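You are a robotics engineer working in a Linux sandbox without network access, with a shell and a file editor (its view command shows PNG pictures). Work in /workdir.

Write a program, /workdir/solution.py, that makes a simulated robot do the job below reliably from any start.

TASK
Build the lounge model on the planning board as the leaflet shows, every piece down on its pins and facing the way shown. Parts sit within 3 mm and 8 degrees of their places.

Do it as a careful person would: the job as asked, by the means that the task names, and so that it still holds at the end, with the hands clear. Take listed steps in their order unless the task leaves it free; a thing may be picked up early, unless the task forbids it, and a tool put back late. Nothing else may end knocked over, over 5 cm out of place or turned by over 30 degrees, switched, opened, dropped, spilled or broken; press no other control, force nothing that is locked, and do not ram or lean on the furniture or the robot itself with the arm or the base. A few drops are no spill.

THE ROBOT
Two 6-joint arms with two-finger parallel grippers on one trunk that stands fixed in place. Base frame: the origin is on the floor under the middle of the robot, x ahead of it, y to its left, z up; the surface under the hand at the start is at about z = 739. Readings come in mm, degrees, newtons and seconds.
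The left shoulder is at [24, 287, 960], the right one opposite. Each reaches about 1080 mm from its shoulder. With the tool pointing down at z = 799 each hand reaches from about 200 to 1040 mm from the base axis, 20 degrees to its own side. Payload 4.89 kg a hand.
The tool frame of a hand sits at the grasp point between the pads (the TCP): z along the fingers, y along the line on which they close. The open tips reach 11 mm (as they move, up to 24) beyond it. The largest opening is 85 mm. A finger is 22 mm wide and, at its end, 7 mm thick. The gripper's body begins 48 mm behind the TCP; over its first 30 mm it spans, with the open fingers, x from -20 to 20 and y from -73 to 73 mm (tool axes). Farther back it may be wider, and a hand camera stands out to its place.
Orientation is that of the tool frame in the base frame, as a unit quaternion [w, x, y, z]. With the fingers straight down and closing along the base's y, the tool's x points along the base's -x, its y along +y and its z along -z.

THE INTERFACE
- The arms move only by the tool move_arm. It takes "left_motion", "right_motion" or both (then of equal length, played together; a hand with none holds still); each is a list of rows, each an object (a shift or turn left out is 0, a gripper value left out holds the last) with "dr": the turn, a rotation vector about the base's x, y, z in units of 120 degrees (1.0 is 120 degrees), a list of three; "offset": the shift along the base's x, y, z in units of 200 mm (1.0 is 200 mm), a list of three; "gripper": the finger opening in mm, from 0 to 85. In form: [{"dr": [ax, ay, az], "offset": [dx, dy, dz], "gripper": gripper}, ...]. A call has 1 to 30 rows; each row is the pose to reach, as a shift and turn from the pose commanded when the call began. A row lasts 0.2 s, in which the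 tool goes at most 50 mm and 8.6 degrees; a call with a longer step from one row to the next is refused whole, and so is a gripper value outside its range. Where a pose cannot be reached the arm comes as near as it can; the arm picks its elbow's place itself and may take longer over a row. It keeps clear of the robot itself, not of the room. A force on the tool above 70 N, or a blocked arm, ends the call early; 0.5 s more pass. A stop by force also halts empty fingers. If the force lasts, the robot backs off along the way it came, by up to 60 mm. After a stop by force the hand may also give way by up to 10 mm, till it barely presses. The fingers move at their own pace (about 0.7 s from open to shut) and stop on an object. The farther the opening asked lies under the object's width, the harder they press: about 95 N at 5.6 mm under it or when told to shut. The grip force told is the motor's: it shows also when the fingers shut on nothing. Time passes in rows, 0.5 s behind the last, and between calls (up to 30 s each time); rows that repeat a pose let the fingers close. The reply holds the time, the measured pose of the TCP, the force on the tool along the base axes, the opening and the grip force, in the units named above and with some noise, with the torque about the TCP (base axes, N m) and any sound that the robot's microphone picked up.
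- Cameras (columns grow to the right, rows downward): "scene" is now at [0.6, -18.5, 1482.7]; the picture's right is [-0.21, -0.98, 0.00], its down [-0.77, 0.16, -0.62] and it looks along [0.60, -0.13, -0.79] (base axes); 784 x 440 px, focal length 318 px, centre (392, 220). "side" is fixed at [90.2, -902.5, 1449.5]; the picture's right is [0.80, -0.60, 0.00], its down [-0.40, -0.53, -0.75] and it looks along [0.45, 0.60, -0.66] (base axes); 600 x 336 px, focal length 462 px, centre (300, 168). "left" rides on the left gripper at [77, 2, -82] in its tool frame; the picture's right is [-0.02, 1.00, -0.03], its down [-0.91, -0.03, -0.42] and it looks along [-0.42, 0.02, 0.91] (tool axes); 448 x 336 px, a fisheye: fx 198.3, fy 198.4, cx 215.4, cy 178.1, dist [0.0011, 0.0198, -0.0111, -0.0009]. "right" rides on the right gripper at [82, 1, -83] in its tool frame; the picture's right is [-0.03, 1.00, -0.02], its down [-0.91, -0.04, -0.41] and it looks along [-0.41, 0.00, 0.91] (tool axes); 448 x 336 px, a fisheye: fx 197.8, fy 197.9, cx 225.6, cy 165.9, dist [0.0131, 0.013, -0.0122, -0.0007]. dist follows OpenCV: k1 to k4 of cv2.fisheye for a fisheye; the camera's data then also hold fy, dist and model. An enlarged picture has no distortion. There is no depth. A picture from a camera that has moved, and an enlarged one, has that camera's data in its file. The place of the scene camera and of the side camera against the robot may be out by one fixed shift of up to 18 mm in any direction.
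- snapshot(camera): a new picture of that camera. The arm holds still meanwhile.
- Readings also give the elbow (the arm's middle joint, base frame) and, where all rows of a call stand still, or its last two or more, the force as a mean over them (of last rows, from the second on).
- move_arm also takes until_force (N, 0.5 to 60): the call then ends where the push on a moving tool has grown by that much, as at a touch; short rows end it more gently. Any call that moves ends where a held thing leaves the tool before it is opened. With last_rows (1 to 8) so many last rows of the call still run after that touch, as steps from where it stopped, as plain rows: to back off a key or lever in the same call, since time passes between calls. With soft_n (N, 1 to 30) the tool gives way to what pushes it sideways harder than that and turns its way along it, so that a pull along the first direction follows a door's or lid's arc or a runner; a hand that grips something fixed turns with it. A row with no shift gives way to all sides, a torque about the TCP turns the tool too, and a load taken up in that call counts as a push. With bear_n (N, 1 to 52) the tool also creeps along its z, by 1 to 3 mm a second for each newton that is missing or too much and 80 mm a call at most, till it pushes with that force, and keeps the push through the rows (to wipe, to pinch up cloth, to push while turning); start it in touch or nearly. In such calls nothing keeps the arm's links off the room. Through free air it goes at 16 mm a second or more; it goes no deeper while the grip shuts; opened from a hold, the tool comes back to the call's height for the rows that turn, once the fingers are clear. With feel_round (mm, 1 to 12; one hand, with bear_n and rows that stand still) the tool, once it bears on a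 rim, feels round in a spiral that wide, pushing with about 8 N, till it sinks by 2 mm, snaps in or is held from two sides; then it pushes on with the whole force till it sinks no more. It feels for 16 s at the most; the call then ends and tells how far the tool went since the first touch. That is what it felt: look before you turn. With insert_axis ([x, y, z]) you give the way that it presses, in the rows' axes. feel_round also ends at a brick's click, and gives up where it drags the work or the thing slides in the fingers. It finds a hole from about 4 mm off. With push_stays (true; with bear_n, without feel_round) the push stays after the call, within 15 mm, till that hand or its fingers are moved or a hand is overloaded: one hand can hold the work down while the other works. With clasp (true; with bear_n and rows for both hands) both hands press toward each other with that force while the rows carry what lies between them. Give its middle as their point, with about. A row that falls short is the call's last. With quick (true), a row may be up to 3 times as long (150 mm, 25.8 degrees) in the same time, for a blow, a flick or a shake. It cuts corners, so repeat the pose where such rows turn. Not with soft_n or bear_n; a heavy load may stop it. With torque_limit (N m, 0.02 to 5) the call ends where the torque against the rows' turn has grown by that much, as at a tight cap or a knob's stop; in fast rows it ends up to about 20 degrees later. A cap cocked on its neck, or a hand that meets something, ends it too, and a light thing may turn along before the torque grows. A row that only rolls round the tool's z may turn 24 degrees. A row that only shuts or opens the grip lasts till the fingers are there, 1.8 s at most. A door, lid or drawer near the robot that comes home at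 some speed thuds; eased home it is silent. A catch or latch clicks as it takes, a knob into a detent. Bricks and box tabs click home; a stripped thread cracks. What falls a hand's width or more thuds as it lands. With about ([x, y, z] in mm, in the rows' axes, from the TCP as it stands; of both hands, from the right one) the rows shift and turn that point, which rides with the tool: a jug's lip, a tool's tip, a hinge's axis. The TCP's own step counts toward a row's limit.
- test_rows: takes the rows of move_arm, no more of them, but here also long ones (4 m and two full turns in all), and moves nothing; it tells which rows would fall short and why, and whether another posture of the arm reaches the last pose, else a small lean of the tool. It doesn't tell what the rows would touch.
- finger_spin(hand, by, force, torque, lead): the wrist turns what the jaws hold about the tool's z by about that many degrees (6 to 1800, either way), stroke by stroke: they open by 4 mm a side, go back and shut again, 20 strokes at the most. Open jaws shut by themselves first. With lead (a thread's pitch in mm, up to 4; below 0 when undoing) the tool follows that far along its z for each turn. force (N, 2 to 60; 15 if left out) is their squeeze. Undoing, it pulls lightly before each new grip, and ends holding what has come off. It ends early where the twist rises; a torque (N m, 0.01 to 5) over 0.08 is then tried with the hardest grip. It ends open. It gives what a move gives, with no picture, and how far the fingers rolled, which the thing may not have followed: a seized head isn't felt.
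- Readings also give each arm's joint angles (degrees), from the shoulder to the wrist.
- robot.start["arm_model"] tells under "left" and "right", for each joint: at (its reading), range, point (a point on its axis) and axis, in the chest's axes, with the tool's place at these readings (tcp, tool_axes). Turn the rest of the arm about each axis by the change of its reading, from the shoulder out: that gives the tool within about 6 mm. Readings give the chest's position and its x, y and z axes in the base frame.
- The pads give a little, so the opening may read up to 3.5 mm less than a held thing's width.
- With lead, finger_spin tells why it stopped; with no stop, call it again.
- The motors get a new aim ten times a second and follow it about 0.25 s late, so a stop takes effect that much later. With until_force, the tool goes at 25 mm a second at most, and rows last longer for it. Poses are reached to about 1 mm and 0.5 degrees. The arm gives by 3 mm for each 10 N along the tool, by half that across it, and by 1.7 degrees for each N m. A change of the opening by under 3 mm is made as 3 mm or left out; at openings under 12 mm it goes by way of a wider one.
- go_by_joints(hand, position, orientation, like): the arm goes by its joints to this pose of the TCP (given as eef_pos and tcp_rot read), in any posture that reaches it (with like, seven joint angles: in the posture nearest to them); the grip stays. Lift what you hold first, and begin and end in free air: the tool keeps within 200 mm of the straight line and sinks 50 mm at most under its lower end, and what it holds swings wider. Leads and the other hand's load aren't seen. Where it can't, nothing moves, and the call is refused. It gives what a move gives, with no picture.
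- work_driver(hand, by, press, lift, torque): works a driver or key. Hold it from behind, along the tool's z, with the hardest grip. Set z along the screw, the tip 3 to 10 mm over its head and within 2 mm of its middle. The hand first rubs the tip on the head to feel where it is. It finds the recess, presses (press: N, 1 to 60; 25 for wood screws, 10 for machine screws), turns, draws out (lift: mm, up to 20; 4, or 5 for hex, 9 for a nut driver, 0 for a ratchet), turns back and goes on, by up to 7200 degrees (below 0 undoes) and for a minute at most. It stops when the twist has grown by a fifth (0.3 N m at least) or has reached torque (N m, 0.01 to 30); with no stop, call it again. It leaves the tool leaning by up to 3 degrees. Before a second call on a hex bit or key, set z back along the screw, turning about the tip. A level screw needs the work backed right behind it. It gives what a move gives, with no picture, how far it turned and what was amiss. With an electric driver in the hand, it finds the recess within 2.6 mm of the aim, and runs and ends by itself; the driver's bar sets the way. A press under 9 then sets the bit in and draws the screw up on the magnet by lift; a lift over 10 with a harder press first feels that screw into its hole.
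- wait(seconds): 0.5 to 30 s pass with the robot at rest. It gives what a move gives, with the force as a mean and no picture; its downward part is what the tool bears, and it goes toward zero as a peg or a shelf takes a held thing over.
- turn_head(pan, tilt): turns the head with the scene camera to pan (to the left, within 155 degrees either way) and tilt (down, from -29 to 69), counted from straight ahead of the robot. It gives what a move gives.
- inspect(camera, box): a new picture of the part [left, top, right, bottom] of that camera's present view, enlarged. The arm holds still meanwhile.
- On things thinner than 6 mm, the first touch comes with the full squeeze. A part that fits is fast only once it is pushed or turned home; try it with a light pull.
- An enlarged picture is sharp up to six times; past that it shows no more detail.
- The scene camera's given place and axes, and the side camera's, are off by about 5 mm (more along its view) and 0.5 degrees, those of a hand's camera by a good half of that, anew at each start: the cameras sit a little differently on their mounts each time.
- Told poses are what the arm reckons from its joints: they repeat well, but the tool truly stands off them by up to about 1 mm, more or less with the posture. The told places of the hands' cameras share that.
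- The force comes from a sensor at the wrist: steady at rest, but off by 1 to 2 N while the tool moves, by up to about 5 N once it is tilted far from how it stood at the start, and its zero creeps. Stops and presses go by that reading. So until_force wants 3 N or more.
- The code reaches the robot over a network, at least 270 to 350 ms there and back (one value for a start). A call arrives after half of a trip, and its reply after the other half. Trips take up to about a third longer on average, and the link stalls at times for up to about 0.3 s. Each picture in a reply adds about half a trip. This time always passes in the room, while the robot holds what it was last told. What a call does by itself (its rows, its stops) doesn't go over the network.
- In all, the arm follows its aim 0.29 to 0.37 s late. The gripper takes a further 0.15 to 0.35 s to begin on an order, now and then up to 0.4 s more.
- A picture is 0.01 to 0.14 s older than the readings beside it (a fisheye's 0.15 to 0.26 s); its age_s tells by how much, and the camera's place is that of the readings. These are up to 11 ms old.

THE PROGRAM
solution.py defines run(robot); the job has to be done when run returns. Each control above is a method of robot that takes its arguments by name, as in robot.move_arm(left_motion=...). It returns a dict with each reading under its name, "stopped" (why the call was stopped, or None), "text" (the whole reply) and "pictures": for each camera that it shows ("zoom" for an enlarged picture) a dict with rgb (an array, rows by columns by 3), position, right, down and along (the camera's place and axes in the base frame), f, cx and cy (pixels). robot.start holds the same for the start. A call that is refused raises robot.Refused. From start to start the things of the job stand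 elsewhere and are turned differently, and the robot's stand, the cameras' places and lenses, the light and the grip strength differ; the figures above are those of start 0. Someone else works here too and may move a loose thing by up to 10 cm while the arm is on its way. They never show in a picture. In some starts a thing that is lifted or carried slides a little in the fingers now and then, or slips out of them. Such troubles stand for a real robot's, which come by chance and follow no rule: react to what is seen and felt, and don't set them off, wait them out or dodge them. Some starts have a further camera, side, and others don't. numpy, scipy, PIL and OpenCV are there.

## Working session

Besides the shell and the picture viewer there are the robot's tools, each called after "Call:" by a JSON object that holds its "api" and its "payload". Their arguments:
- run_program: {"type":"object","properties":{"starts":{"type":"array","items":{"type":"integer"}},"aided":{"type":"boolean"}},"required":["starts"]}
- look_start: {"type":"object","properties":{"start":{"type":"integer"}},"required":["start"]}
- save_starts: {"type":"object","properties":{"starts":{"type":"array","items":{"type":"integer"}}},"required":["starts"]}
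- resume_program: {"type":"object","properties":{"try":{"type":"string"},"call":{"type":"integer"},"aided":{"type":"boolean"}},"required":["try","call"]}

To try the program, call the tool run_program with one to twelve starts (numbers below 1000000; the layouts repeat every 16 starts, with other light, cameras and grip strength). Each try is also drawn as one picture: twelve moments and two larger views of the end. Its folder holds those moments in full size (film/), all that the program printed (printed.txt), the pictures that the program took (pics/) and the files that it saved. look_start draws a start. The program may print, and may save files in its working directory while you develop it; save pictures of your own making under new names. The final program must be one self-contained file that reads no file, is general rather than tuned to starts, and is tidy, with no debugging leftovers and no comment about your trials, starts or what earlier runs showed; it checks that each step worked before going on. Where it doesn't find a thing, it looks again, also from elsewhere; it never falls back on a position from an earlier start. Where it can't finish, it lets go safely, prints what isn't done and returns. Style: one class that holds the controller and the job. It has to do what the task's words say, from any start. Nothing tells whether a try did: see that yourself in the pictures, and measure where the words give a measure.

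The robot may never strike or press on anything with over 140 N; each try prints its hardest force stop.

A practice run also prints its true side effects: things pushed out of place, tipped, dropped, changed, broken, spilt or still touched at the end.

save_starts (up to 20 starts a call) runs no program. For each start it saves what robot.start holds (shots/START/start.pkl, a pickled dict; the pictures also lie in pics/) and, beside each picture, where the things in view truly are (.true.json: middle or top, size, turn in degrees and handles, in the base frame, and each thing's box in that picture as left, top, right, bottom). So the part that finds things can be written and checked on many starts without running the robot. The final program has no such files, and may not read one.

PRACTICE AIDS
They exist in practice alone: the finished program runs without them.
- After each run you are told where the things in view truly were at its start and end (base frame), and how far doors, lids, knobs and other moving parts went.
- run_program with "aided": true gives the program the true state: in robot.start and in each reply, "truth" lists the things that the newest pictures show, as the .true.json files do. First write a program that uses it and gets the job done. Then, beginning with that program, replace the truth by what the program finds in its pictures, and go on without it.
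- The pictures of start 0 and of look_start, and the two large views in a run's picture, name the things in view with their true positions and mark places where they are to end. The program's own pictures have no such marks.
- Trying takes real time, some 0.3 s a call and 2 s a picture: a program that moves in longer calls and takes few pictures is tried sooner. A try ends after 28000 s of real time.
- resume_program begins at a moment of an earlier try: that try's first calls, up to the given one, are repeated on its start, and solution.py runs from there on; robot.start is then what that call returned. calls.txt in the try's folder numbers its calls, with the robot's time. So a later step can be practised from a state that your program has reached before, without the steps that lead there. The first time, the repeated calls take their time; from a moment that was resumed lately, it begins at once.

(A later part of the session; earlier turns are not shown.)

```bash
cd /workdir && cat src/p1_geom.py src/p2_kit.py
```

```text
"""Builds the lounge model on its planning board, in the order of the leaflet.

Lengths are in mm and angles in degrees. A pose is a 4 x 4 matrix. Every thing is
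described as a few convex solids, which serve for finding it in pictures and for
keeping the hands clear of it.
"""
import itertools
from types import SimpleNamespace as Record

import cv2
import numpy as np
from scipy import ndimage
from scipy.optimize import least_squares
from scipy.spatial import ConvexHull, KDTree
from scipy.spatial.transform import Rotation

# ------------------------------------------------------------------------- geometry

X, Y, Z = np.eye(3)
TABLE_MIDDLE = np.array([680.0, 0.0, 740.0])  # roughly where the robot has its work before it


def unit(v):
    v = np.asarray(v, float)
    return v / np.maximum(np.linalg.norm(v, axis=-1, keepdims=True), 1e-9)


def make_pose(place=(0, 0, 0), turn=(0, 0, 0)):
    """The pose with this origin and this rotation vector."""
    pose = np.eye(4)
    pose[:3, :3] = cv2.Rodrigues(np.radians(np.asarray(turn, float)))[0]
    pose[:3, 3] = place
    return pose


def turn_between(first, second):
    """The rotation vector that takes the first pose's axes to the second's."""
    return Rotation.from_matrix(second[:3, :3] @ first[:3, :3].T).as_rotvec(degrees=True)


def moved(pose, shift=(0, 0, 0), turn=(0, 0, 0)):
    """The pose shifted, and turned about its own origin, along the outer axes."""
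    new = make_pose(pose[:3, 3] + shift, turn)
    new[:3, :3] = new[:3, :3] @ pose[:3, :3]
    return new


def apply(pose, points):
    return np.asarray(points, float) @ pose[:3, :3].T + pose[:3, 3]


def heading(pose):
    return np.degrees(np.arctan2(pose[1, 0], pose[0, 0]))


def scale_of(pose):
    return np.linalg.norm(pose[:3, 0])


def angle_between(a, b):
    return np.degrees(np.arccos(np.clip(unit(a) @ unit(b), -1, 1)))


def solid(stuff, points):
    """The convex hull of the points, made of the named stuff."""
    points = np.asarray(points, float)
    hull = ConvexHull(points)
    points = points[hull.vertices]
    middle = (points.min(0) + points.max(0)) / 2
    return Record(stuff=stuff, points=points, planes=np.unique(hull.equations.round(5), axis=0),
                  middle=middle, radius=np.linalg.norm(points - middle, axis=1).max())


def block(stuff, xs, ys, zs, rounding=0.0):
    """A box between these limits, with rounded edges."""
    spans = [(low + rounding, high - rounding) for low, high in (xs, ys, zs)]
    corners = np.array(list(itertools.product(*spans)), float)
    if rounding:
        a, b = np.radians(np.mgrid[0:360:30, -90:91:30].reshape(2, -1))
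        ball = np.stack([np.cos(a) * np.cos(b), np.sin(a) * np.cos(b), np.sin(b)], 1)
        corners = np.unique((corners[:, None] + rounding * ball).reshape(-1, 3).round(6), axis=0)
    return solid(stuff, corners)


def turned(stuff, profile, at=(0, 0, 0), sides=20):
    """An upright round solid; the profile lists (radius, height)."""
    angles = (np.arange(sides) + 0.5) * 2 * np.pi / sides
    rings = [(r * np.cos(a), r * np.sin(a), z) for r, z in profile for a in angles]
    return solid(stuff, np.array(rings) + at)


def skin_of(solids, spacing=4.0):
    """Points all over the solids' faces."""
    skin = []
    for part in solids:
        half = np.ptp(part.points, axis=0) / 2
        box = np.stack(np.meshgrid(*[np.linspace(-h, h, int(2 * h / spacing) + 2) for h in half]), -1)
        box = box[np.isclose(np.abs(box), half).any(-1)]
        room = -(part.planes[:, :3] @ part.middle + part.planes[:, 3])
        skin.append(part.middle + box / (box @ part.planes[:, :3].T / room).max(1, keepdims=True))
    return np.concatenate(skin)


def first_hits(origin, rays, bodies):
    """For each ray the number of the first solid that it meets, counted through all bodies, or -1,
    and how much the face there looks upward. A body is a pair of a list of solids and a pose."""
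    depth, upness = np.full(len(rays), np.inf), np.ones(len(rays))
    hits = np.full(len(rays), -1)
    numbers = itertools.count()
    rays = unit(rays)
    for solids, pose in bodies:
        back = np.linalg.inv(pose)
        start, ways = apply(back, origin), rays @ back[:3, :3].T
        for part, number in zip(solids, numbers):
            gap = part.middle - start
            near = np.flatnonzero(gap @ gap - (ways @ gap * scale_of(pose)) ** 2 < part.radius ** 2)
            if not len(near):
                continue
            rate = (ways[near] @ part.planes[:, :3].T + 1e-12).astype(np.float32)
            cut = -(part.planes[:, :3] @ start + part.planes[:, 3]).astype(np.float32) / rate
            entries = cut * (rate < 0)
            face = entries.argmax(1)
            enter = entries[np.arange(len(near)), face]
            met = (enter < np.where(rate > 0, cut, np.inf).min(1)) & (enter < depth[near])
            depth[near[met]] = enter[met]
            hits[near[met]] = number
            upness[near[met]] = part.planes[face[met], :3] @ pose[2, :3]
    return hits, upness


# -------------------------------------------------------------------------- pictures

# Tones are the logarithms of brightness, of red over green and of green over blue, so a step
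# in tone does not depend on the light.
TO_TONES = np.array([[1 / 3, 2, 0], [1 / 3, -2, 2], [1 / 3, 0, -2]], np.float32)
BLACK_LEVEL = 14


def make_view(picture):
    """A picture with its camera: told is the camera's pose as given, pose as corrected.
    Screens are bodies that stand in the way."""
    told = np.eye(4)
    told[:3] = np.array([picture[k] for k in ("right", "down", "along", "position")], float).T
    told[:3, :3] = Rotation.from_matrix(told[:3, :3]).as_matrix()
    image = np.asarray(picture["rgb"], np.float32) + BLACK_LEVEL
    return Record(image=image, told=told, pose=told, f=picture["f"], screens=[],
                  centre=np.array([picture["cx"], picture["cy"]]) - 0.5,
                  size=np.array(image.shape[1::-1]))


def project(view, points, camera=None):
    camera = view.pose if camera is None else camera
    local = (points - camera[:3, 3]) @ camera[:3, :3]
    return view.centre + view.f * local[..., :2] / np.maximum(local[..., 2:], 1.0)


def rays_through(view, pixels):
    flat = (np.asarray(pixels, float) - view.centre) / view.f
    return np.concatenate([flat, np.ones_like(flat[..., :1])], -1) @ view.pose[:3, :3].T


def on_level(view, pixels, height):
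    """The points at this height that the pixels show."""
    rays = rays_through(view, pixels)
    return view.pose[:3, 3] + rays * (height - view.pose[2, 3]) / np.minimum(rays[..., 2:], -0.01)


def shown(view, pixels, bodies):
    """The results of first_hits for an array of pixels."""
    rays = rays_through(view, pixels.reshape(-1, 2))
    return [result.reshape(pixels.shape[:-1]) for result in first_hits(view.pose[:3, 3], rays, bodies)]


def pixel_grid(high, low=(0, 0)):
    return np.stack(np.meshgrid(*map(np.arange, low, high)), -1)


def tones_of(image):
    return np.log(image) @ TO_TONES


def in_picture(view, pixels, margin=2):
    return ((pixels >= margin) & (pixels <= view.size - 1 - margin)).all(-1)


def pixel_size(view, point):
    return max((point - view.pose[:3, 3]) @ view.pose[:3, 2], 20.0) / view.f


def read_image(image, pixels):
    """The image at a two-dimensional array of pixel positions."""
    return cv2.remap(image, np.clip(pixels, -9, 9999).astype(np.float32), None, cv2.INTER_LINEAR,
                     borderMode=cv2.BORDER_REPLICATE)


# --------------------------------------------------------------------------- the kit

# Sizes are those of the drawing; the kit's true scale is measured on the board.
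# The board's origin is the middle of its top, with x to the right and y to the back as the
# leaflet's plan shows it. A piece's origin is the middle of its foot, and it faces -y.
BOARD = ((-170, 170), (-125, 125))
RUG = ((-91.5, 75.1), (-100, 47.3))
BOARD_THICKNESS = 20
PIN_HEIGHT = 7

# The leaflet's steps: piece, place, turn, and the number of the step that it stands on.
PLAN = [
    ("corner seat", (-125, 80, 0), 0, None),
    ("seat", (-73.5, 80, 0), 0, None),
    ("seat", (-22, 80, 0), 0, None),
    ("seat", (-125, 28.5, 0), 90, None),
    ("seat", (-125, -23, 0), 90, None),
    ("armrest", (12.5, 80, 0), 90, None),
    ("armrest", (-125, -57.5, 0), 0, None),
    ("corner backrest", (-125, 80, 25), 0, 0),
    ("backrest", (-73.5, 97.5, 25), 0, 1),
    ("backrest", (-22, 97.5, 25), 0, 2),
    ("backrest", (-142.5, 28.5, 25), 90, 3),
    ("backrest", (-142.5, -23, 25), 90, 4),
    ("table frame", (-35, -8, 0), 0, None),
    ("table top", (-35, -8, 23), 0, 12),
    ("pouffe", (40, -72, 0), 0, None),
    ("sideboard", (100, 92, 0), 0, None),
    ("armchair", (115, -25, 0), -90, None),
    ("lamp stand", (-126, -102, 0), 0, None),
    ("lamp shade", (-126, -102, 66), 0, 17),
]

# The tone of each stuff against the table's.
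TONES = {
    "table": (0, 0, 0), "board": (0.46, 0.08, 0.2), "rug": (0.02, 0.21, 0.3),
    "fabric": (0.28, 0.17, 0.28), "cream": (0.5, 0.07, 0.16), "blue": (-0.25, -0.5, -0.5),
    "plinth": (-0.8, 0.37, 0.32), "wood": (-0.4, 0.6, 0.42), "rust": (-0.25, 0.8, 0.5),
    "black": (-1.0, -0.06, -0.11), "brass": (-0.1, 0.35, 0.75),
}


def pin(x, y, z, height=PIN_HEIGHT):
    return turned("brass", [(2.45, 0), (2.45, height - 3), (0.8, height - 0.5)], (x, y, z), 10)


def slab(stuff, half_x, half_y, bottom, top, rounding=0.0):
    return block(stuff, (-half_x, half_x), (-half_y, half_y), (bottom, top), rounding)


def drawings():
    """For each kind of piece: its solids; its holds, each the middle and the half sizes of a box
    and the axes along which the fingers may close on it; in how many turns about its axis it is
    the same (0 if it is round) and in how many it has the same outline; the x of its holes and
    how deep its pins go."""
    def kind(solids, holds, alike=1, similar=None, holes=(-14, 14), depth=PIN_HEIGHT):
        return Record(solids=solids, holds=holds, alike=alike, similar=similar or alike, holes=holes, depth=depth)

    seat = [slab("fabric", 25, 25, 8, 25, 3.5), slab("plinth", 24, 24, 0, 8)]
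    seat_holds = [((0, 0, 16.5), (25, 25, 8.5), "xy")]
    return {
        "corner seat": kind(seat + [pin(-17.5, -14, 25), pin(14, 17.5, 25)], seat_holds, similar=4),
        "seat": kind(seat + [pin(-14, 17.5, 25), pin(14, 17.5, 25)], seat_holds, similar=4),
        "armrest": kind([slab("rust", 25, 8, 13, 38, 3.5), slab("rust", 24, 7, 0, 13)],
                        [((0, 0, 25), (25, 8, 12), "xy")], alike=2, depth=12),
        "corner backrest": kind([block("fabric", (-25, 24.5), (10, 25), (7, 25), 3.5),
                                 block("fabric", (-25, -10), (-24.5, 25), (7, 25), 3.5),
                                 block("plinth", (-24, 23.5), (11, 24), (0, 7)),
                                 block("plinth", (-24, -11), (-23.5, 24), (0, 7))],
                                [((7, 17.5, 16), (16, 7.5, 9), "y"), ((-17.5, -7, 16), (7.5, 16, 9), "x")]),
        "backrest": kind([slab("fabric", 24.5, 7.5, 7, 25, 3.5), slab("plinth", 23.5, 6.5, 0, 7)],
                         [((0, 0, 16), (24.5, 7.5, 9), "xy")], alike=2),
        "table frame": kind([slab("wood", 21, 21, 0, 23), pin(-14, 0, 23), pin(14, 0, 23)],
                            [((0, 0, 11.5), (21, 21, 11.5), "xy")], alike=2, similar=4),
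        "table top": kind([slab("cream", 26, 26, 0, 10, 0.8)], [((0, 0, 5), (26, 26, 5), "xy")], alike=2, similar=4),
        "pouffe": kind([turned("rust", [(14, 0), (16.6, 3), (16.6, 16.6), (13, 20.2)])],
                       [((0, 0, 10), (6, 16.6, 8), "y")], alike=0, holes=(0,)),
        "sideboard": kind([slab("wood", 55.9, 13, 9, 44), slab("plinth", 52, 10.5, 0, 9),
                           block("cream", (-53, 53), (-14.1, -12), (11, 42.5))],
                          [((x, 0, 27), (20, 13, 17), "y") for x in (0, -36, 36)]
                          + [((x, 0, 22), (16, 10.5, 22), "z") for x in (0, -36, 36)], similar=2, holes=(-35, 35)),
        "armchair": kind([block("blue", (-20, 20), (-24, 24), (8, 25), 3.5),
                          block("blue", (-25, 25), (12, 24), (8, 52), 3.5),
                          block("blue", (-25, -16), (-23, 24), (8, 37), 3.5),
                          block("blue", (16, 25), (-23, 24), (8, 37), 3.5), slab("plinth", 22, 22, 0, 8)],
                         [((0, 0, 23), (25, 23, 14), "x"), ((0, 0, 16.5), (16, 24, 8.5), "y")]),
        "lamp stand": kind([turned("black", [(13, 0), (13, 16)]), turned("black", [(3, 16), (3, 76.5), (1.4, 78)])],
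                           [((0, 0, 36), (3, 3, 20), "y")], alike=0, holes=(0,), depth=14),
        "lamp shade": kind([turned("cream", [(14, 0), (12, 20)])],
                           [((0, 0, 9), (6, 13.5, 9), "y")], alike=0, holes=(0,), depth=12),
    }


def resized(solids, scale, pose=np.eye(4)):
    return [solid(part.stuff, apply(pose, part.points * scale)) for part in solids]


def make_board(scale):
    """The board's solids: the plate, the rug printed on it and the pins."""
    kinds = drawings()
    pins = [pin(*apply(make_pose(place, turn * Z), x * X), kinds[name].depth)
            for name, place, turn, base in PLAN if base is None for x in kinds[name].holes]
    plate = [block("board", *BOARD, (-BOARD_THICKNESS, 0)), block("rug", *RUG, (0, 0.05))]
    return resized(plate + pins, scale)


def resting_poses(kind):
    """The ways in which a piece can lie on a level surface through the origin, upright first."""
    planes = ConvexHull(kind.points).equations
    heights = -(planes[:, :3] @ kind.balance + planes[:, 3])
    rests = [np.eye(4)]
    for down in (Z, X, Y, -X, -Y)[:{0: 2, 1: 5, 2: 3}[kind.alike]]:
        for _ in range(20):
            face = (planes[:, :3] @ down / heights).argmax()
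            down = planes[face, :3]
        turn = Rotation.align_vectors([-Z], [down])[0].as_rotvec(degrees=True)
        if all(angle_between(-down, rest[2, :3]) > 10 for rest in rests):
            rests.append(make_pose(-planes[face, 3] * Z, turn))
    return rests


def same_poses(kind, pose):
    """All poses in which the piece takes up the same space; for a round one, a choice of them."""
    return [pose @ make_pose(turn=turn * Z) for turn in np.arange(0, 360, 360 / (kind.alike or 20))]


def make_kit(scale):
    """The kinds of pieces at their true size."""
    kit = drawings()
    for name, kind in kit.items():
        kind.name, kind.depth = name, kind.depth * scale
        kind.solids = resized(kind.solids, scale)
        kind.shape = [part for part in kind.solids if part.stuff in (kind.solids[0].stuff, "plinth")]
        kind.twins = [kit["seat"], kit["corner seat"]] if name.endswith("seat") else [kind]
        kind.skin = skin_of(kind.solids)
        kind.points = np.concatenate([part.points for part in kind.solids])
        kind.box = np.array([kind.points.min(0), kind.points.max(0)]).T
        kind.middle = kind.box.mean(1)
        kind.balance = np.average([part.middle for part in kind.solids], 0,
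                                  [ConvexHull(part.points).volume for part in kind.solids])
        kind.radius = np.linalg.norm(kind.points - kind.middle, axis=1).max()
        kind.holds = [(np.multiply(middle, scale), np.multiply(half, scale), axes)
                      for middle, half, axes in kind.holds]
        kind.rests = resting_poses(kind)
    return kit
```

```bash
cd /workdir && cat src/p8_job.py
```

```text
# --------------------------------------------------------------------------- the job


class LoungeBuilder:
    """The robot's controller and the job. A step that fails raises RuntimeError."""

    def __init__(self, robot):
        self.robot = robot
        self.readings = robot.start
        self.lenses = {}
        self.mounts = {camera: np.eye(4) for camera in ("scene", *SIDES)}
        self.arms = []
        for name, side in SIDES.items():
            shoulder = np.add(robot.start["chest position"], robot.start["arm_model"][name]["point"][0])
            self.arms.append(Record(name=name, side=side, shoulder=shoulder, held=None,
                                    home=shoulder + (350, side * 40, 260)))
        self.head = self.table = self.scale = self.kit = self.board = self.plate = None
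        self.room = self.bare = np.zeros((0, 3))
        self.loose = []  # pieces with their poses in the base frame
        self.built = []  # pieces with their poses in the board's frame

    # ----- controller

    def reading(self, arm, what):
        return np.asarray(self.readings[f"{arm.name}_{what}"], float)

    def opening(self, arm):
        return float(self.reading(arm, "grip_width"))

    def tool(self, arm):
        turn = Rotation.from_quat(np.roll(self.reading(arm, "tcp_rot"), -1))
        return make_pose(self.reading(arm, "eef_pos"), turn.as_rotvec(degrees=True))

    def follow(self, arm, poses, opening=None, **options):
        """Runs the tool through the poses. Returns why it was stopped, or None."""
        fingers = {} if opening is None else {"gripper": float(np.clip(opening, 0, FULL_OPENING))}
        for part in np.array_split(poses, -(-len(poses) // 30)):
            start = self.tool(arm)
            rows = [{"offset": ((pose - start)[:3, 3] / 200).tolist(),
                     "dr": (turn_between(start, pose) / 120).tolist(), **fingers} for pose in part]
            self.readings = self.robot.move_arm(**{f"{arm.name}_motion": rows}, **options)
            stopped = self.readings["stopped"]
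            if arm.held and self.opening(arm) < arm.width - 3:
                piece, arm.held = arm.held, None
                piece.pose = self.tool(arm) @ arm.grip
                raise RuntimeError(f"the {piece.kind.name} slipped out of the fingers")
            if stopped:
                return stopped
        return None

    def move(self, arm, *stops, step=40, opening=None):
        """Moves through free air by way of the stops, and comes to rest at the last."""
        stops = [self.tool(arm), *stops]
        poses = [pose for start, end in zip(stops, stops[1:]) for pose in glide(arm, start, end, step)]
        stopped = self.follow(arm, poses + poses[-1:], opening)
        if stopped:
            raise RuntimeError(f"the {arm.name} arm was stopped: {stopped}")
        if np.linalg.norm((self.tool(arm) - stops[-1])[:3, 3]) > 8:
            raise RuntimeError(f"the {arm.name} arm fell short")

    def feel(self, arm, pose, force, step):
        """Moves slowly toward the pose. Tells whether the tool met something on the way."""
        return bool(self.follow(arm, glide(arm, self.tool(arm), pose, step), until_force=force))

    def rise(self, arm, height):
        self.move(arm, moved(self.tool(arm), height * Z), step=15)

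    def set_fingers(self, arm, opening):
        self.follow(arm, [self.tool(arm)] * 3, opening)

    def travel(self, arm, pose, opening=None):
        """Goes round everything to a pose in free air, once the other arm is out of the way."""
        for other in self.arms:
            if other is not arm:
                self.park(other)
        width = max(self.opening(arm), opening or 0)
        self.move(arm, *plan_route(arm, self.tool(arm), pose, width, self.scene(arm.held)), opening=opening)

    def park(self, arm):
        if np.linalg.norm(self.tool(arm)[:3, 3] - arm.home) > 20:
            home = tool_pose(arm, arm.home, -Z, 0)
            self.move(arm, *plan_route(arm, self.tool(arm), home, self.opening(arm), self.scene(arm.held)))

    # ----- cameras

    def picture(self, camera, box):
        view = make_view(self.robot.inspect(camera=camera, box=box)["pictures"]["zoom"])
        view.camera, view.pose = camera, view.told @ self.mounts[camera]
        view.screens = [hand_screen(self.tool(arm), self.opening(arm)) for arm in self.arms if arm.name == camera]
        return view

    def look(self, arm, point, radius):
        """An enlarged view of a point's surroundings from that hand, or without one from the head."""
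        camera, eye = (arm.name, self.tool(arm) @ arm.eye) if arm else ("scene", self.head)
        way = apply(np.linalg.inv(eye @ self.mounts[camera]), point)
        return self.picture(camera, zoom_box(self.lenses[camera], way, min(radius / np.linalg.norm(way), 0.66)))

    def overview(self):
        """The whole table from the head, pieced together from enlarged pictures."""
        size = np.array(self.lenses["scene"]["rgb"].shape[1::-1] * 2)
        return stitch([self.picture("scene", (size * (left, top, left + 0.34, top + 0.34)).round().tolist())
                       for top in (0.17, 0.49) for left in (0.01, 0.33, 0.65)])

    def vantage(self, arm, target, offset, roll=0):
        """The tool's pose with the camera at this offset from the target and looking at it. Where that
        is out of reach or near an obstacle, the camera swings round toward the robot."""
        distance = np.linalg.norm(offset)
        for _ in range(40):
            pose = tool_pose(arm, target + offset, -offset, roll) @ make_pose(turn=10 * Y) @ make_pose(-arm.eye[:3, 3])
            if reach_to_spare(arm, pose) > 5 and arm_clearance(self.room, arm, pose, FULL_OPENING) > 40:
                return pose
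            offset = offset + 25 * unit(arm.home + 80 * Z - target - offset)
            offset = unit(offset) * max(distance, np.linalg.norm(offset))
        raise RuntimeError("there is no room for the camera")

    # ----- what is where

    def model(self):
        """The board with all that is built on it, as one body."""
        return self.plate + [part for piece in self.built for part in piece.solids], self.board

    def neighbours(self, piece):
        """The bodies near enough to hide a part of this piece or to show behind it."""
        return [self.model()] + [(other.kind.solids, other.pose) for other in self.loose
                                 if other is not piece and np.linalg.norm((other.pose - piece.pose)[:3, 3]) < 160]

    def scene(self, without=None):
        """All that a hand has to keep clear of."""
        things = [apply(piece.pose, piece.kind.skin) for piece in self.loose if piece is not without]
        things += [apply(self.board @ piece.pose, piece.kind.skin) for piece in self.built]
        things.append(apply(self.board, self.plate_skin))
        return Record(table=self.table, things=np.concatenate(things), room=self.room)

    def place_of(self, step):
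        """The pose on the board that the leaflet gives for this step's piece."""
        _, place, turn, _ = PLAN[step]
        return make_pose(np.multiply(place, self.scale), turn * Z)

    def free_spots(self, piece, count):
        """Places on the bare table, roomy and handy for both arms, where the piece can be set down."""
        scene = self.scene(piece)
        grid = pixel_grid((20, 35)).reshape(-1, 2) * 25 + TABLE_MIDDLE[:2] - (300, 425)
        bare = np.unique(np.rint(self.bare[:, :2] / 10), axis=0) * 10
        radius = piece.kind.radius + 25
        grid = grid[KDTree(bare).query_ball_point(grid, radius, return_length=True) > 0.9 * np.pi * (radius / 10) ** 2]
        gaps = KDTree(np.r_[scene.things, scene.room][:, :2]).query(grid)[0] - piece.kind.radius
        merits = np.minimum(gaps, 70) - 0.15 * np.linalg.norm(grid - TABLE_MIDDLE[:2] + (120, 0), axis=1)
        spots = []
        for spot, gap in zip(grid[np.argsort(-merits)], gaps[np.argsort(-merits)]):
            if gap > 10 and len(spots) < count and all(np.linalg.norm(spot - other[:2]) > 200 for other in spots):
                spots.append(np.r_[spot, self.table])
        return spots

    def stops(self, piece, rests):
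        """Poses for setting the piece down, resting in one of these ways."""
        poses = [make_pose(spot, turn * Z) for spot in self.free_spots(piece, 3) for turn in range(0, 360, 30)]
        return [pose @ moved(rest, apply(rest, piece.kind.middle) * (-1, -1, 0)) for pose in poses for rest in rests]

    # ----- getting to know the work

    def open_eyes(self):
        """Takes the hands out of the way and turns the head to the table."""
        for arm in self.arms:
            self.move(arm, moved(self.tool(arm), (arm.home[2] - self.tool(arm)[2, 3]) * Z),
                      tool_pose(arm, arm.home, -Z, 0), opening=FULL_OPENING)
        self.robot.turn_head(pan=0, tilt=50)
        for camera in self.mounts:
            self.lenses[camera] = self.robot.snapshot(camera=camera)["pictures"][camera]
        self.head = make_view(self.lenses["scene"]).told
        for arm in self.arms:
            arm.eye = np.linalg.inv(self.tool(arm)) @ make_view(self.lenses[arm.name]).told

    def map_room(self):
        """Finds what stands up from the table, by pictures from high above it."""
        points = []
        for arm in self.arms:
            for target, offset in (((-170, 620, 60), (-130, -170, 540)), ((220, 580, 120), (-360, -150, 500)),
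                                   ((250, 130, 120), (-380, 120, 500))):
                target = TABLE_MIDDLE + np.multiply(target, (1, arm.side, 1))
                pose = self.vantage(arm, target, np.multiply(offset, (1, arm.side, 1)))
                views = []
                for aside in (0 * X, 70 * arm.side * pose[:3, 1], 60 * pose[:3, 0]):
                    self.move(arm, moved(pose, aside))
                    views.append(self.look(arm, target + aside, 400))
                points.append(stereo_points(views))
            self.move(arm, tool_pose(arm, arm.home, -Z, 0))
        points = np.concatenate(points)
        return points[(np.abs(points - TABLE_MIDDLE - 150 * X) < (600, 1000, 450)).all(1)]

    def measure_board(self, overview):
        """Finds the board, and from views all round it the table's level, the kit's scale and the
        true places of the cameras."""
        plate = make_board(1)[:2]
        match, guess = find_board(overview, TABLE_MIDDLE + BOARD_THICKNESS * Z, 450,
                                  np.arange(0, 360, 2.5), np.arange(0.85, 1.18, 0.025))
        if match < 0.6:
            raise RuntimeError("the planning board is not to be seen")
        line, guess = trace_board(overview, plate, guess)
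        lines, middle = [line], guess[:3, 3]
        self.adopt_board(guess)
        for arm in self.arms:
            back = unit((arm.shoulder - middle) * (1, 1, 0))
            for distance, slant, swing, roll in ((420, 0.2, 0, 0), (350, 0.7, 70, 90), (250, 0.25, 0, 160),
                                                 (260, 0.8, 0, 0), (350, 0.7, -70, -90), (240, 0.25, 0, -100)):
                offset = distance * unit(Z + slant * apply(make_pose(turn=swing * Z), back))
                self.travel(arm, self.vantage(arm, middle, offset, roll))
                view = self.look(arm, middle, 220)
                match, pose = find_board(view, middle, 70, heading(guess) + np.linspace(-3, 3, 5),
                                         scale_of(guess) * np.arange(0.86, 1.15, 0.015))
                lines.append(trace_board(view, plate, pose)[0])
        board, self.mounts, supports = calibrate(lines, plate, guess)
        self.adopt_board(board)
        note("board", self.board[:3, 3], heading(board), self.table, self.scale * 340, np.array(supports))
        if min(supports) < 0.5:
            raise RuntimeError("the views of the planning board do not agree")

    def adopt_board(self, pose):
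        self.scale = scale_of(pose)
        self.board = make_pose(pose[:3, 3], heading(pose) * Z)
        self.table = pose[2, 3] - BOARD_THICKNESS * self.scale
        self.plate, self.kit = make_board(self.scale), make_kit(self.scale)
        skin = skin_of(self.plate[:1] + self.plate[2:], 5)
        self.plate_skin = skin[skin[:, 2] > -BOARD_THICKNESS / 2]

    def track_board(self, view, around=()):
        """Follows the board, which lies loose, through a small shift."""
        solids, pose = self.model()
        pose = sweep_pose(view, solids, pose, 10, 0, around, spacing=3)
        fit = fit_pose([view], solids, pose, (4, 2, 1), around=around, spacing=3)
        note("track board", (fit.pose - self.board)[:2, 3], heading(fit.pose) - heading(self.board), fit.support, len(fit.lines[0].points))
        if fit.support < 0.4:
            raise RuntimeError("the board is not where it was")
        self.board = fit.pose

    def take_stock(self, view):
        """Finds the board and all loose pieces anew in an overview."""
        match, pose = find_board(view, self.board[:3, 3], 200, heading(self.board) + np.arange(-60, 61, 2), [self.scale])
        self.board = make_pose(pose[:3, 3], heading(pose) * Z)
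        self.track_board(view)
        self.bare, specks = scan_table(view, self.table, [self.model()])
        missing = [name for name, *_ in PLAN[len(self.built):]]
        earlier, self.loose = self.loose, []
        kit = {name: kind for name, kind in self.kit.items() if any(twin.name in missing for twin in kind.twins)}
        for piece in find_pieces(view, kit, specks, self.table, [self.model()]):
            if piece.kind.name in missing:
                missing.remove(piece.kind.name)
                self.loose.append(piece)
                note("found", piece.kind.name, piece.pose[:2, 3], heading(piece.pose), piece.quality)
        note("missing", missing)

    def survey(self):
        self.open_eyes()
        points = self.map_room()
        self.room = columns_under(points, TABLE_MIDDLE[2] + 40)
        self.measure_board(self.overview())
        for arm in self.arms:
            self.park(arm)
        self.take_stock(self.overview())
        apart = KDTree(self.scene().things).query(points)[0] > 22
        self.room = columns_under(points[apart], self.table)

    # ----- handling a piece

    def check_piece(self, arm, piece, reach):
        """Takes a close look at a loose piece and corrects what is known of it."""
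        kind, around = piece.kind, self.neighbours(piece)
        middle = apply(piece.pose, kind.middle)
        view = self.look(arm, middle, 1.2 * kind.radius + reach + 10)
        _, pose = likeness(cropped(view, middle, 1.8 * kind.radius + reach + 10, 1.2), kind, piece.pose, reach)
        seen = examine(view, [kind, *[twin for twin in kind.twins if twin is not kind]], pose, (4, 2, 1), around)
        note("look", kind.name, (seen.pose - piece.pose)[:2, 3], turn_between(piece.pose, seen.pose)[2], seen.quality, seen.support, np.array(seen.scores))
        if seen.quality < FAIR_MATCH:
            raise RuntimeError(f"the {kind.name} is not where it was")
        piece.kind, piece.pose = seen.kind, seen.pose

    def pick_up(self, piece, carry):
        """Takes the piece as planned. Returns False if it lies otherwise than the plan assumed."""
        arm, grasp, kind = carry.arm, carry.grasp, piece.kind
        piece.pose = carry.start
        opening = grasp.width + 2 * FINGER_PLAY
        tips = apply(piece.pose @ grasp.pose, [(x, 0, tip_reach(opening)) for x in (-11, 11)])[:, 2].min()
        just_above = min(apply(piece.pose, kind.points)[:, 2].max() + 8 - tips, 50)
        self.travel(arm, moved(piece.pose @ grasp.pose, 80 * Z), opening)
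        self.check_piece(arm, piece, 20)
        if (piece.kind is not kind or np.linalg.norm((piece.pose - carry.start)[:3, 3]) > 5
                or np.linalg.norm(turn_between(piece.pose, carry.start)) > 6):
            return False
        self.move(arm, moved(piece.pose @ grasp.pose, just_above * Z), step=20)
        self.check_piece(arm, piece, 6)
        if self.feel(arm, piece.pose @ grasp.pose, 5, 4):
            raise RuntimeError(f"the fingers met something beside the {kind.name}")
        self.set_fingers(arm, grasp.width - 6)
        note("grip", self.opening(arm), grasp.width, self.reading(arm, "grasp_force"), (np.linalg.inv(self.tool(arm)) @ piece.pose @ grasp.pose)[:3, 3])
        if abs(self.opening(arm) - grasp.width) > 3:
            self.set_fingers(arm, opening)
            raise RuntimeError(f"the fingers did not get hold of the {kind.name}")
        arm.held, arm.width = piece, self.opening(arm)
        miss = np.linalg.inv(self.tool(arm)) @ piece.pose @ grasp.pose
        squared = make_pose(miss[:3, 3] * (1, 0, 1), turn_between(np.eye(4), miss) * Y)
        arm.grip = arm.sight = squared @ np.linalg.inv(grasp.pose)
        self.sight_held(arm)
        self.rise(arm, 60)
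        return True

    def sight_held(self, arm):
        """How the held piece seems to sit in the hand, as the hand's camera shows it."""
        tool, kind = self.tool(arm), arm.held.kind
        arm.held.pose = tool @ arm.sight
        view = self.look(arm, apply(arm.held.pose, kind.middle), 1.2 * kind.radius + 12)
        fit = fit_pose([view], kind.solids, arm.held.pose, (3, 1.5, 1), (3, 0.5, 3, 0, 5, 0),
                       self.neighbours(arm.held), spacing=1.5, axes=tool[:3, :3])
        sight = np.linalg.inv(tool) @ fit.pose
        note("held", (sight - arm.sight)[:3, 3], turn_between(arm.sight, sight)[1], fit.support)
        arm.sight = sight

    def let_go(self, arm):
        """Opens the fingers a little and draws the hand away upward."""
        arm.held.pose, arm.held = self.tool(arm) @ arm.grip, None
        self.set_fingers(arm, arm.width + 2 * FINGER_PLAY)
        self.rise(arm, 70)

    def set_down(self, arm, pose):
        """Puts the held piece on the table."""
        piece, tool = arm.held, pose @ np.linalg.inv(arm.grip)
        self.travel(arm, moved(tool, 60 * Z))
        if not self.feel(arm, moved(tool, 6 * Z), 5, 5):
            self.feel(arm, moved(tool, -5 * Z), 4, 1.5)
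        self.let_go(arm)
        piece.pose = pose

    def push_home(self, arm, place, nudges):
        """Lowers the held piece onto its pins at this place of the board, trying it with each of the
        nudges in turn. Tells whether it went all the way down."""
        piece = arm.held

        def tool_at(height, nudge=(0, 0)):
            axes = (self.board @ place @ np.linalg.inv(arm.grip))[:3, :2].T
            pose = moved(self.board @ place, height * Z + nudge @ unit(axes * (1, 1, 0)))
            return canted(arm, pose @ np.linalg.inv(arm.grip), pose[:3, 3])

        self.travel(arm, tool_at(50))
        for nudge in nudges:
            self.sight_held(arm)
            aim = (self.board @ place)[:3, 3] + 30 * self.tool(arm)[:3, 0]
            self.track_board(self.look(arm, aim, 120), [([solid("hand", piece.kind.points)], self.tool(arm) @ arm.grip)])
            if not self.feel(arm, tool_at(piece.kind.depth + 3, nudge), 6, 5):
                note("above", (np.linalg.inv(tool_at(0)) @ self.tool(arm))[:3, 3])
                self.feel(arm, tool_at(-5, nudge), 8, 2)
            height = (self.tool(arm) - tool_at(0))[2, 3]
            note("pushed", nudge, height, (np.linalg.inv(tool_at(0)) @ self.tool(arm))[:3, 3], self.reading(arm, "wrist_force") @ self.tool(arm)[:3, :3], self.readings["stopped"] is not None)
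            if height < 2.5:
                return True
            self.rise(arm, 50 - height)
        return False

    def add_to_model(self, arm, place):
        """Lets go of the piece that sits on its pins, and makes sure that it stays there."""
        piece = arm.held
        self.let_go(arm)
        view = self.look(arm, (self.board @ place)[:3, 3], 100)
        self.track_board(view, [(piece.kind.solids, self.board @ place)])
        fit = fit_pose([view], piece.kind.solids, self.board @ place, (3, 1.5, 1), around=[self.model()])
        note("placed", piece.kind.name, (fit.pose - self.board @ place)[:2, 3], turn_between(self.board @ place, fit.pose)[2], fit.support)
        self.loose = [other for other in self.loose if other is not piece]
        self.built.append(Record(kind=piece.kind, pose=place, solids=resized(piece.kind.solids, 1, place)))

    # ----- the leaflet's steps

    def advance(self):
        """Does one carry toward the next step of the leaflet."""
        step = len(self.built)
        kind = self.kit[PLAN[step][0]]
        goals = same_poses(kind, self.board @ self.place_of(step))
        pieces = [piece for piece in self.loose if piece.kind is kind]
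        if not pieces:
            raise RuntimeError(f"no {kind.name} is to be seen")
        grasps = grasps_of(kind)

        def plan(piece, stops):
            return piece, plan_carry(self.arms, grasps, same_poses(kind, piece.pose), goals, stops, self.scene(piece))

        piece, carry = min((plan(piece, []) for piece in pieces), key=lambda pair: min(pair[1].cost, pair[1].least + REGRIP_COST))
        if carry.cost > carry.least + REGRIP_COST:
            piece, carry = plan(piece, self.stops(piece, kind.rests[:1]))
        note("PLAN", step, kind.name, piece.pose[:2, 3], carry.arm.name, carry.cost, carry.last, "w", carry.grasp.width, "contact", carry.grasp.contact, "lean", angle_between((carry.start @ carry.grasp.pose)[:3, 2], -Z))
        if not np.isfinite(carry.cost):
            raise RuntimeError(f"the {kind.name} cannot be reached")
        place = np.linalg.inv(self.board) @ carry.end
        if not self.pick_up(piece, carry):
            return
        arm = carry.arm
        if not carry.last:
            self.set_down(arm, carry.end)
        elif self.push_home(arm, place, NUDGES[:1] if kind.name == "table top" else NUDGES):
            self.add_to_model(arm, place)
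        else:
            if kind.name == "table top":
                arm.grip = arm.grip @ make_pose(turn=90 * Z)
            self.put_aside(arm)

    def put_aside(self, arm):
        """Sets the held piece down on a free spot."""
        piece = arm.held
        upward = (self.tool(arm) @ arm.grip)[2, :3]
        stops = self.stops(piece, [max(piece.kind.rests, key=lambda rest: rest[2, :3] @ upward)])
        grasp, scene = Record(pose=np.linalg.inv(arm.grip), width=arm.width), self.scene(piece)
        self.set_down(arm, min(stops, key=lambda stop: holding_costs([arm], [grasp], stop, scene).item()))

    def withdraw(self):
        """Puts down what the hands hold and takes them away from the work."""
        for arm in self.arms:
            if self.tool(arm)[2, 3] < self.table + 110:
                self.rise(arm, 60)
            if arm.held:
                self.put_aside(arm)
            self.park(arm)

    def build(self):
        self.survey()
        setbacks = 0
        for _ in range(3 * len(PLAN)):
            if len(self.built) == len(PLAN) or setbacks > 5:
                break
            try:
                self.advance()
            except (RuntimeError, self.robot.Refused) as trouble:
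                print(f"Step {len(self.built) + 1}: {trouble}; looking again.")
                note("TROUBLE", trouble)
                setbacks += 1
                self.withdraw()
                self.take_stock(self.overview())
        self.withdraw()
        self.look(None, self.board[:3, 3], 170)
        print("built", len(self.built))


NUDGES = np.array([(0, 0), (1.6, 0), (-1.6, 0), (0, 1.6), (0, -1.6), (3.2, 0), (-3.2, 0)])


def run(robot):
    LoungeBuilder(robot).build()
```

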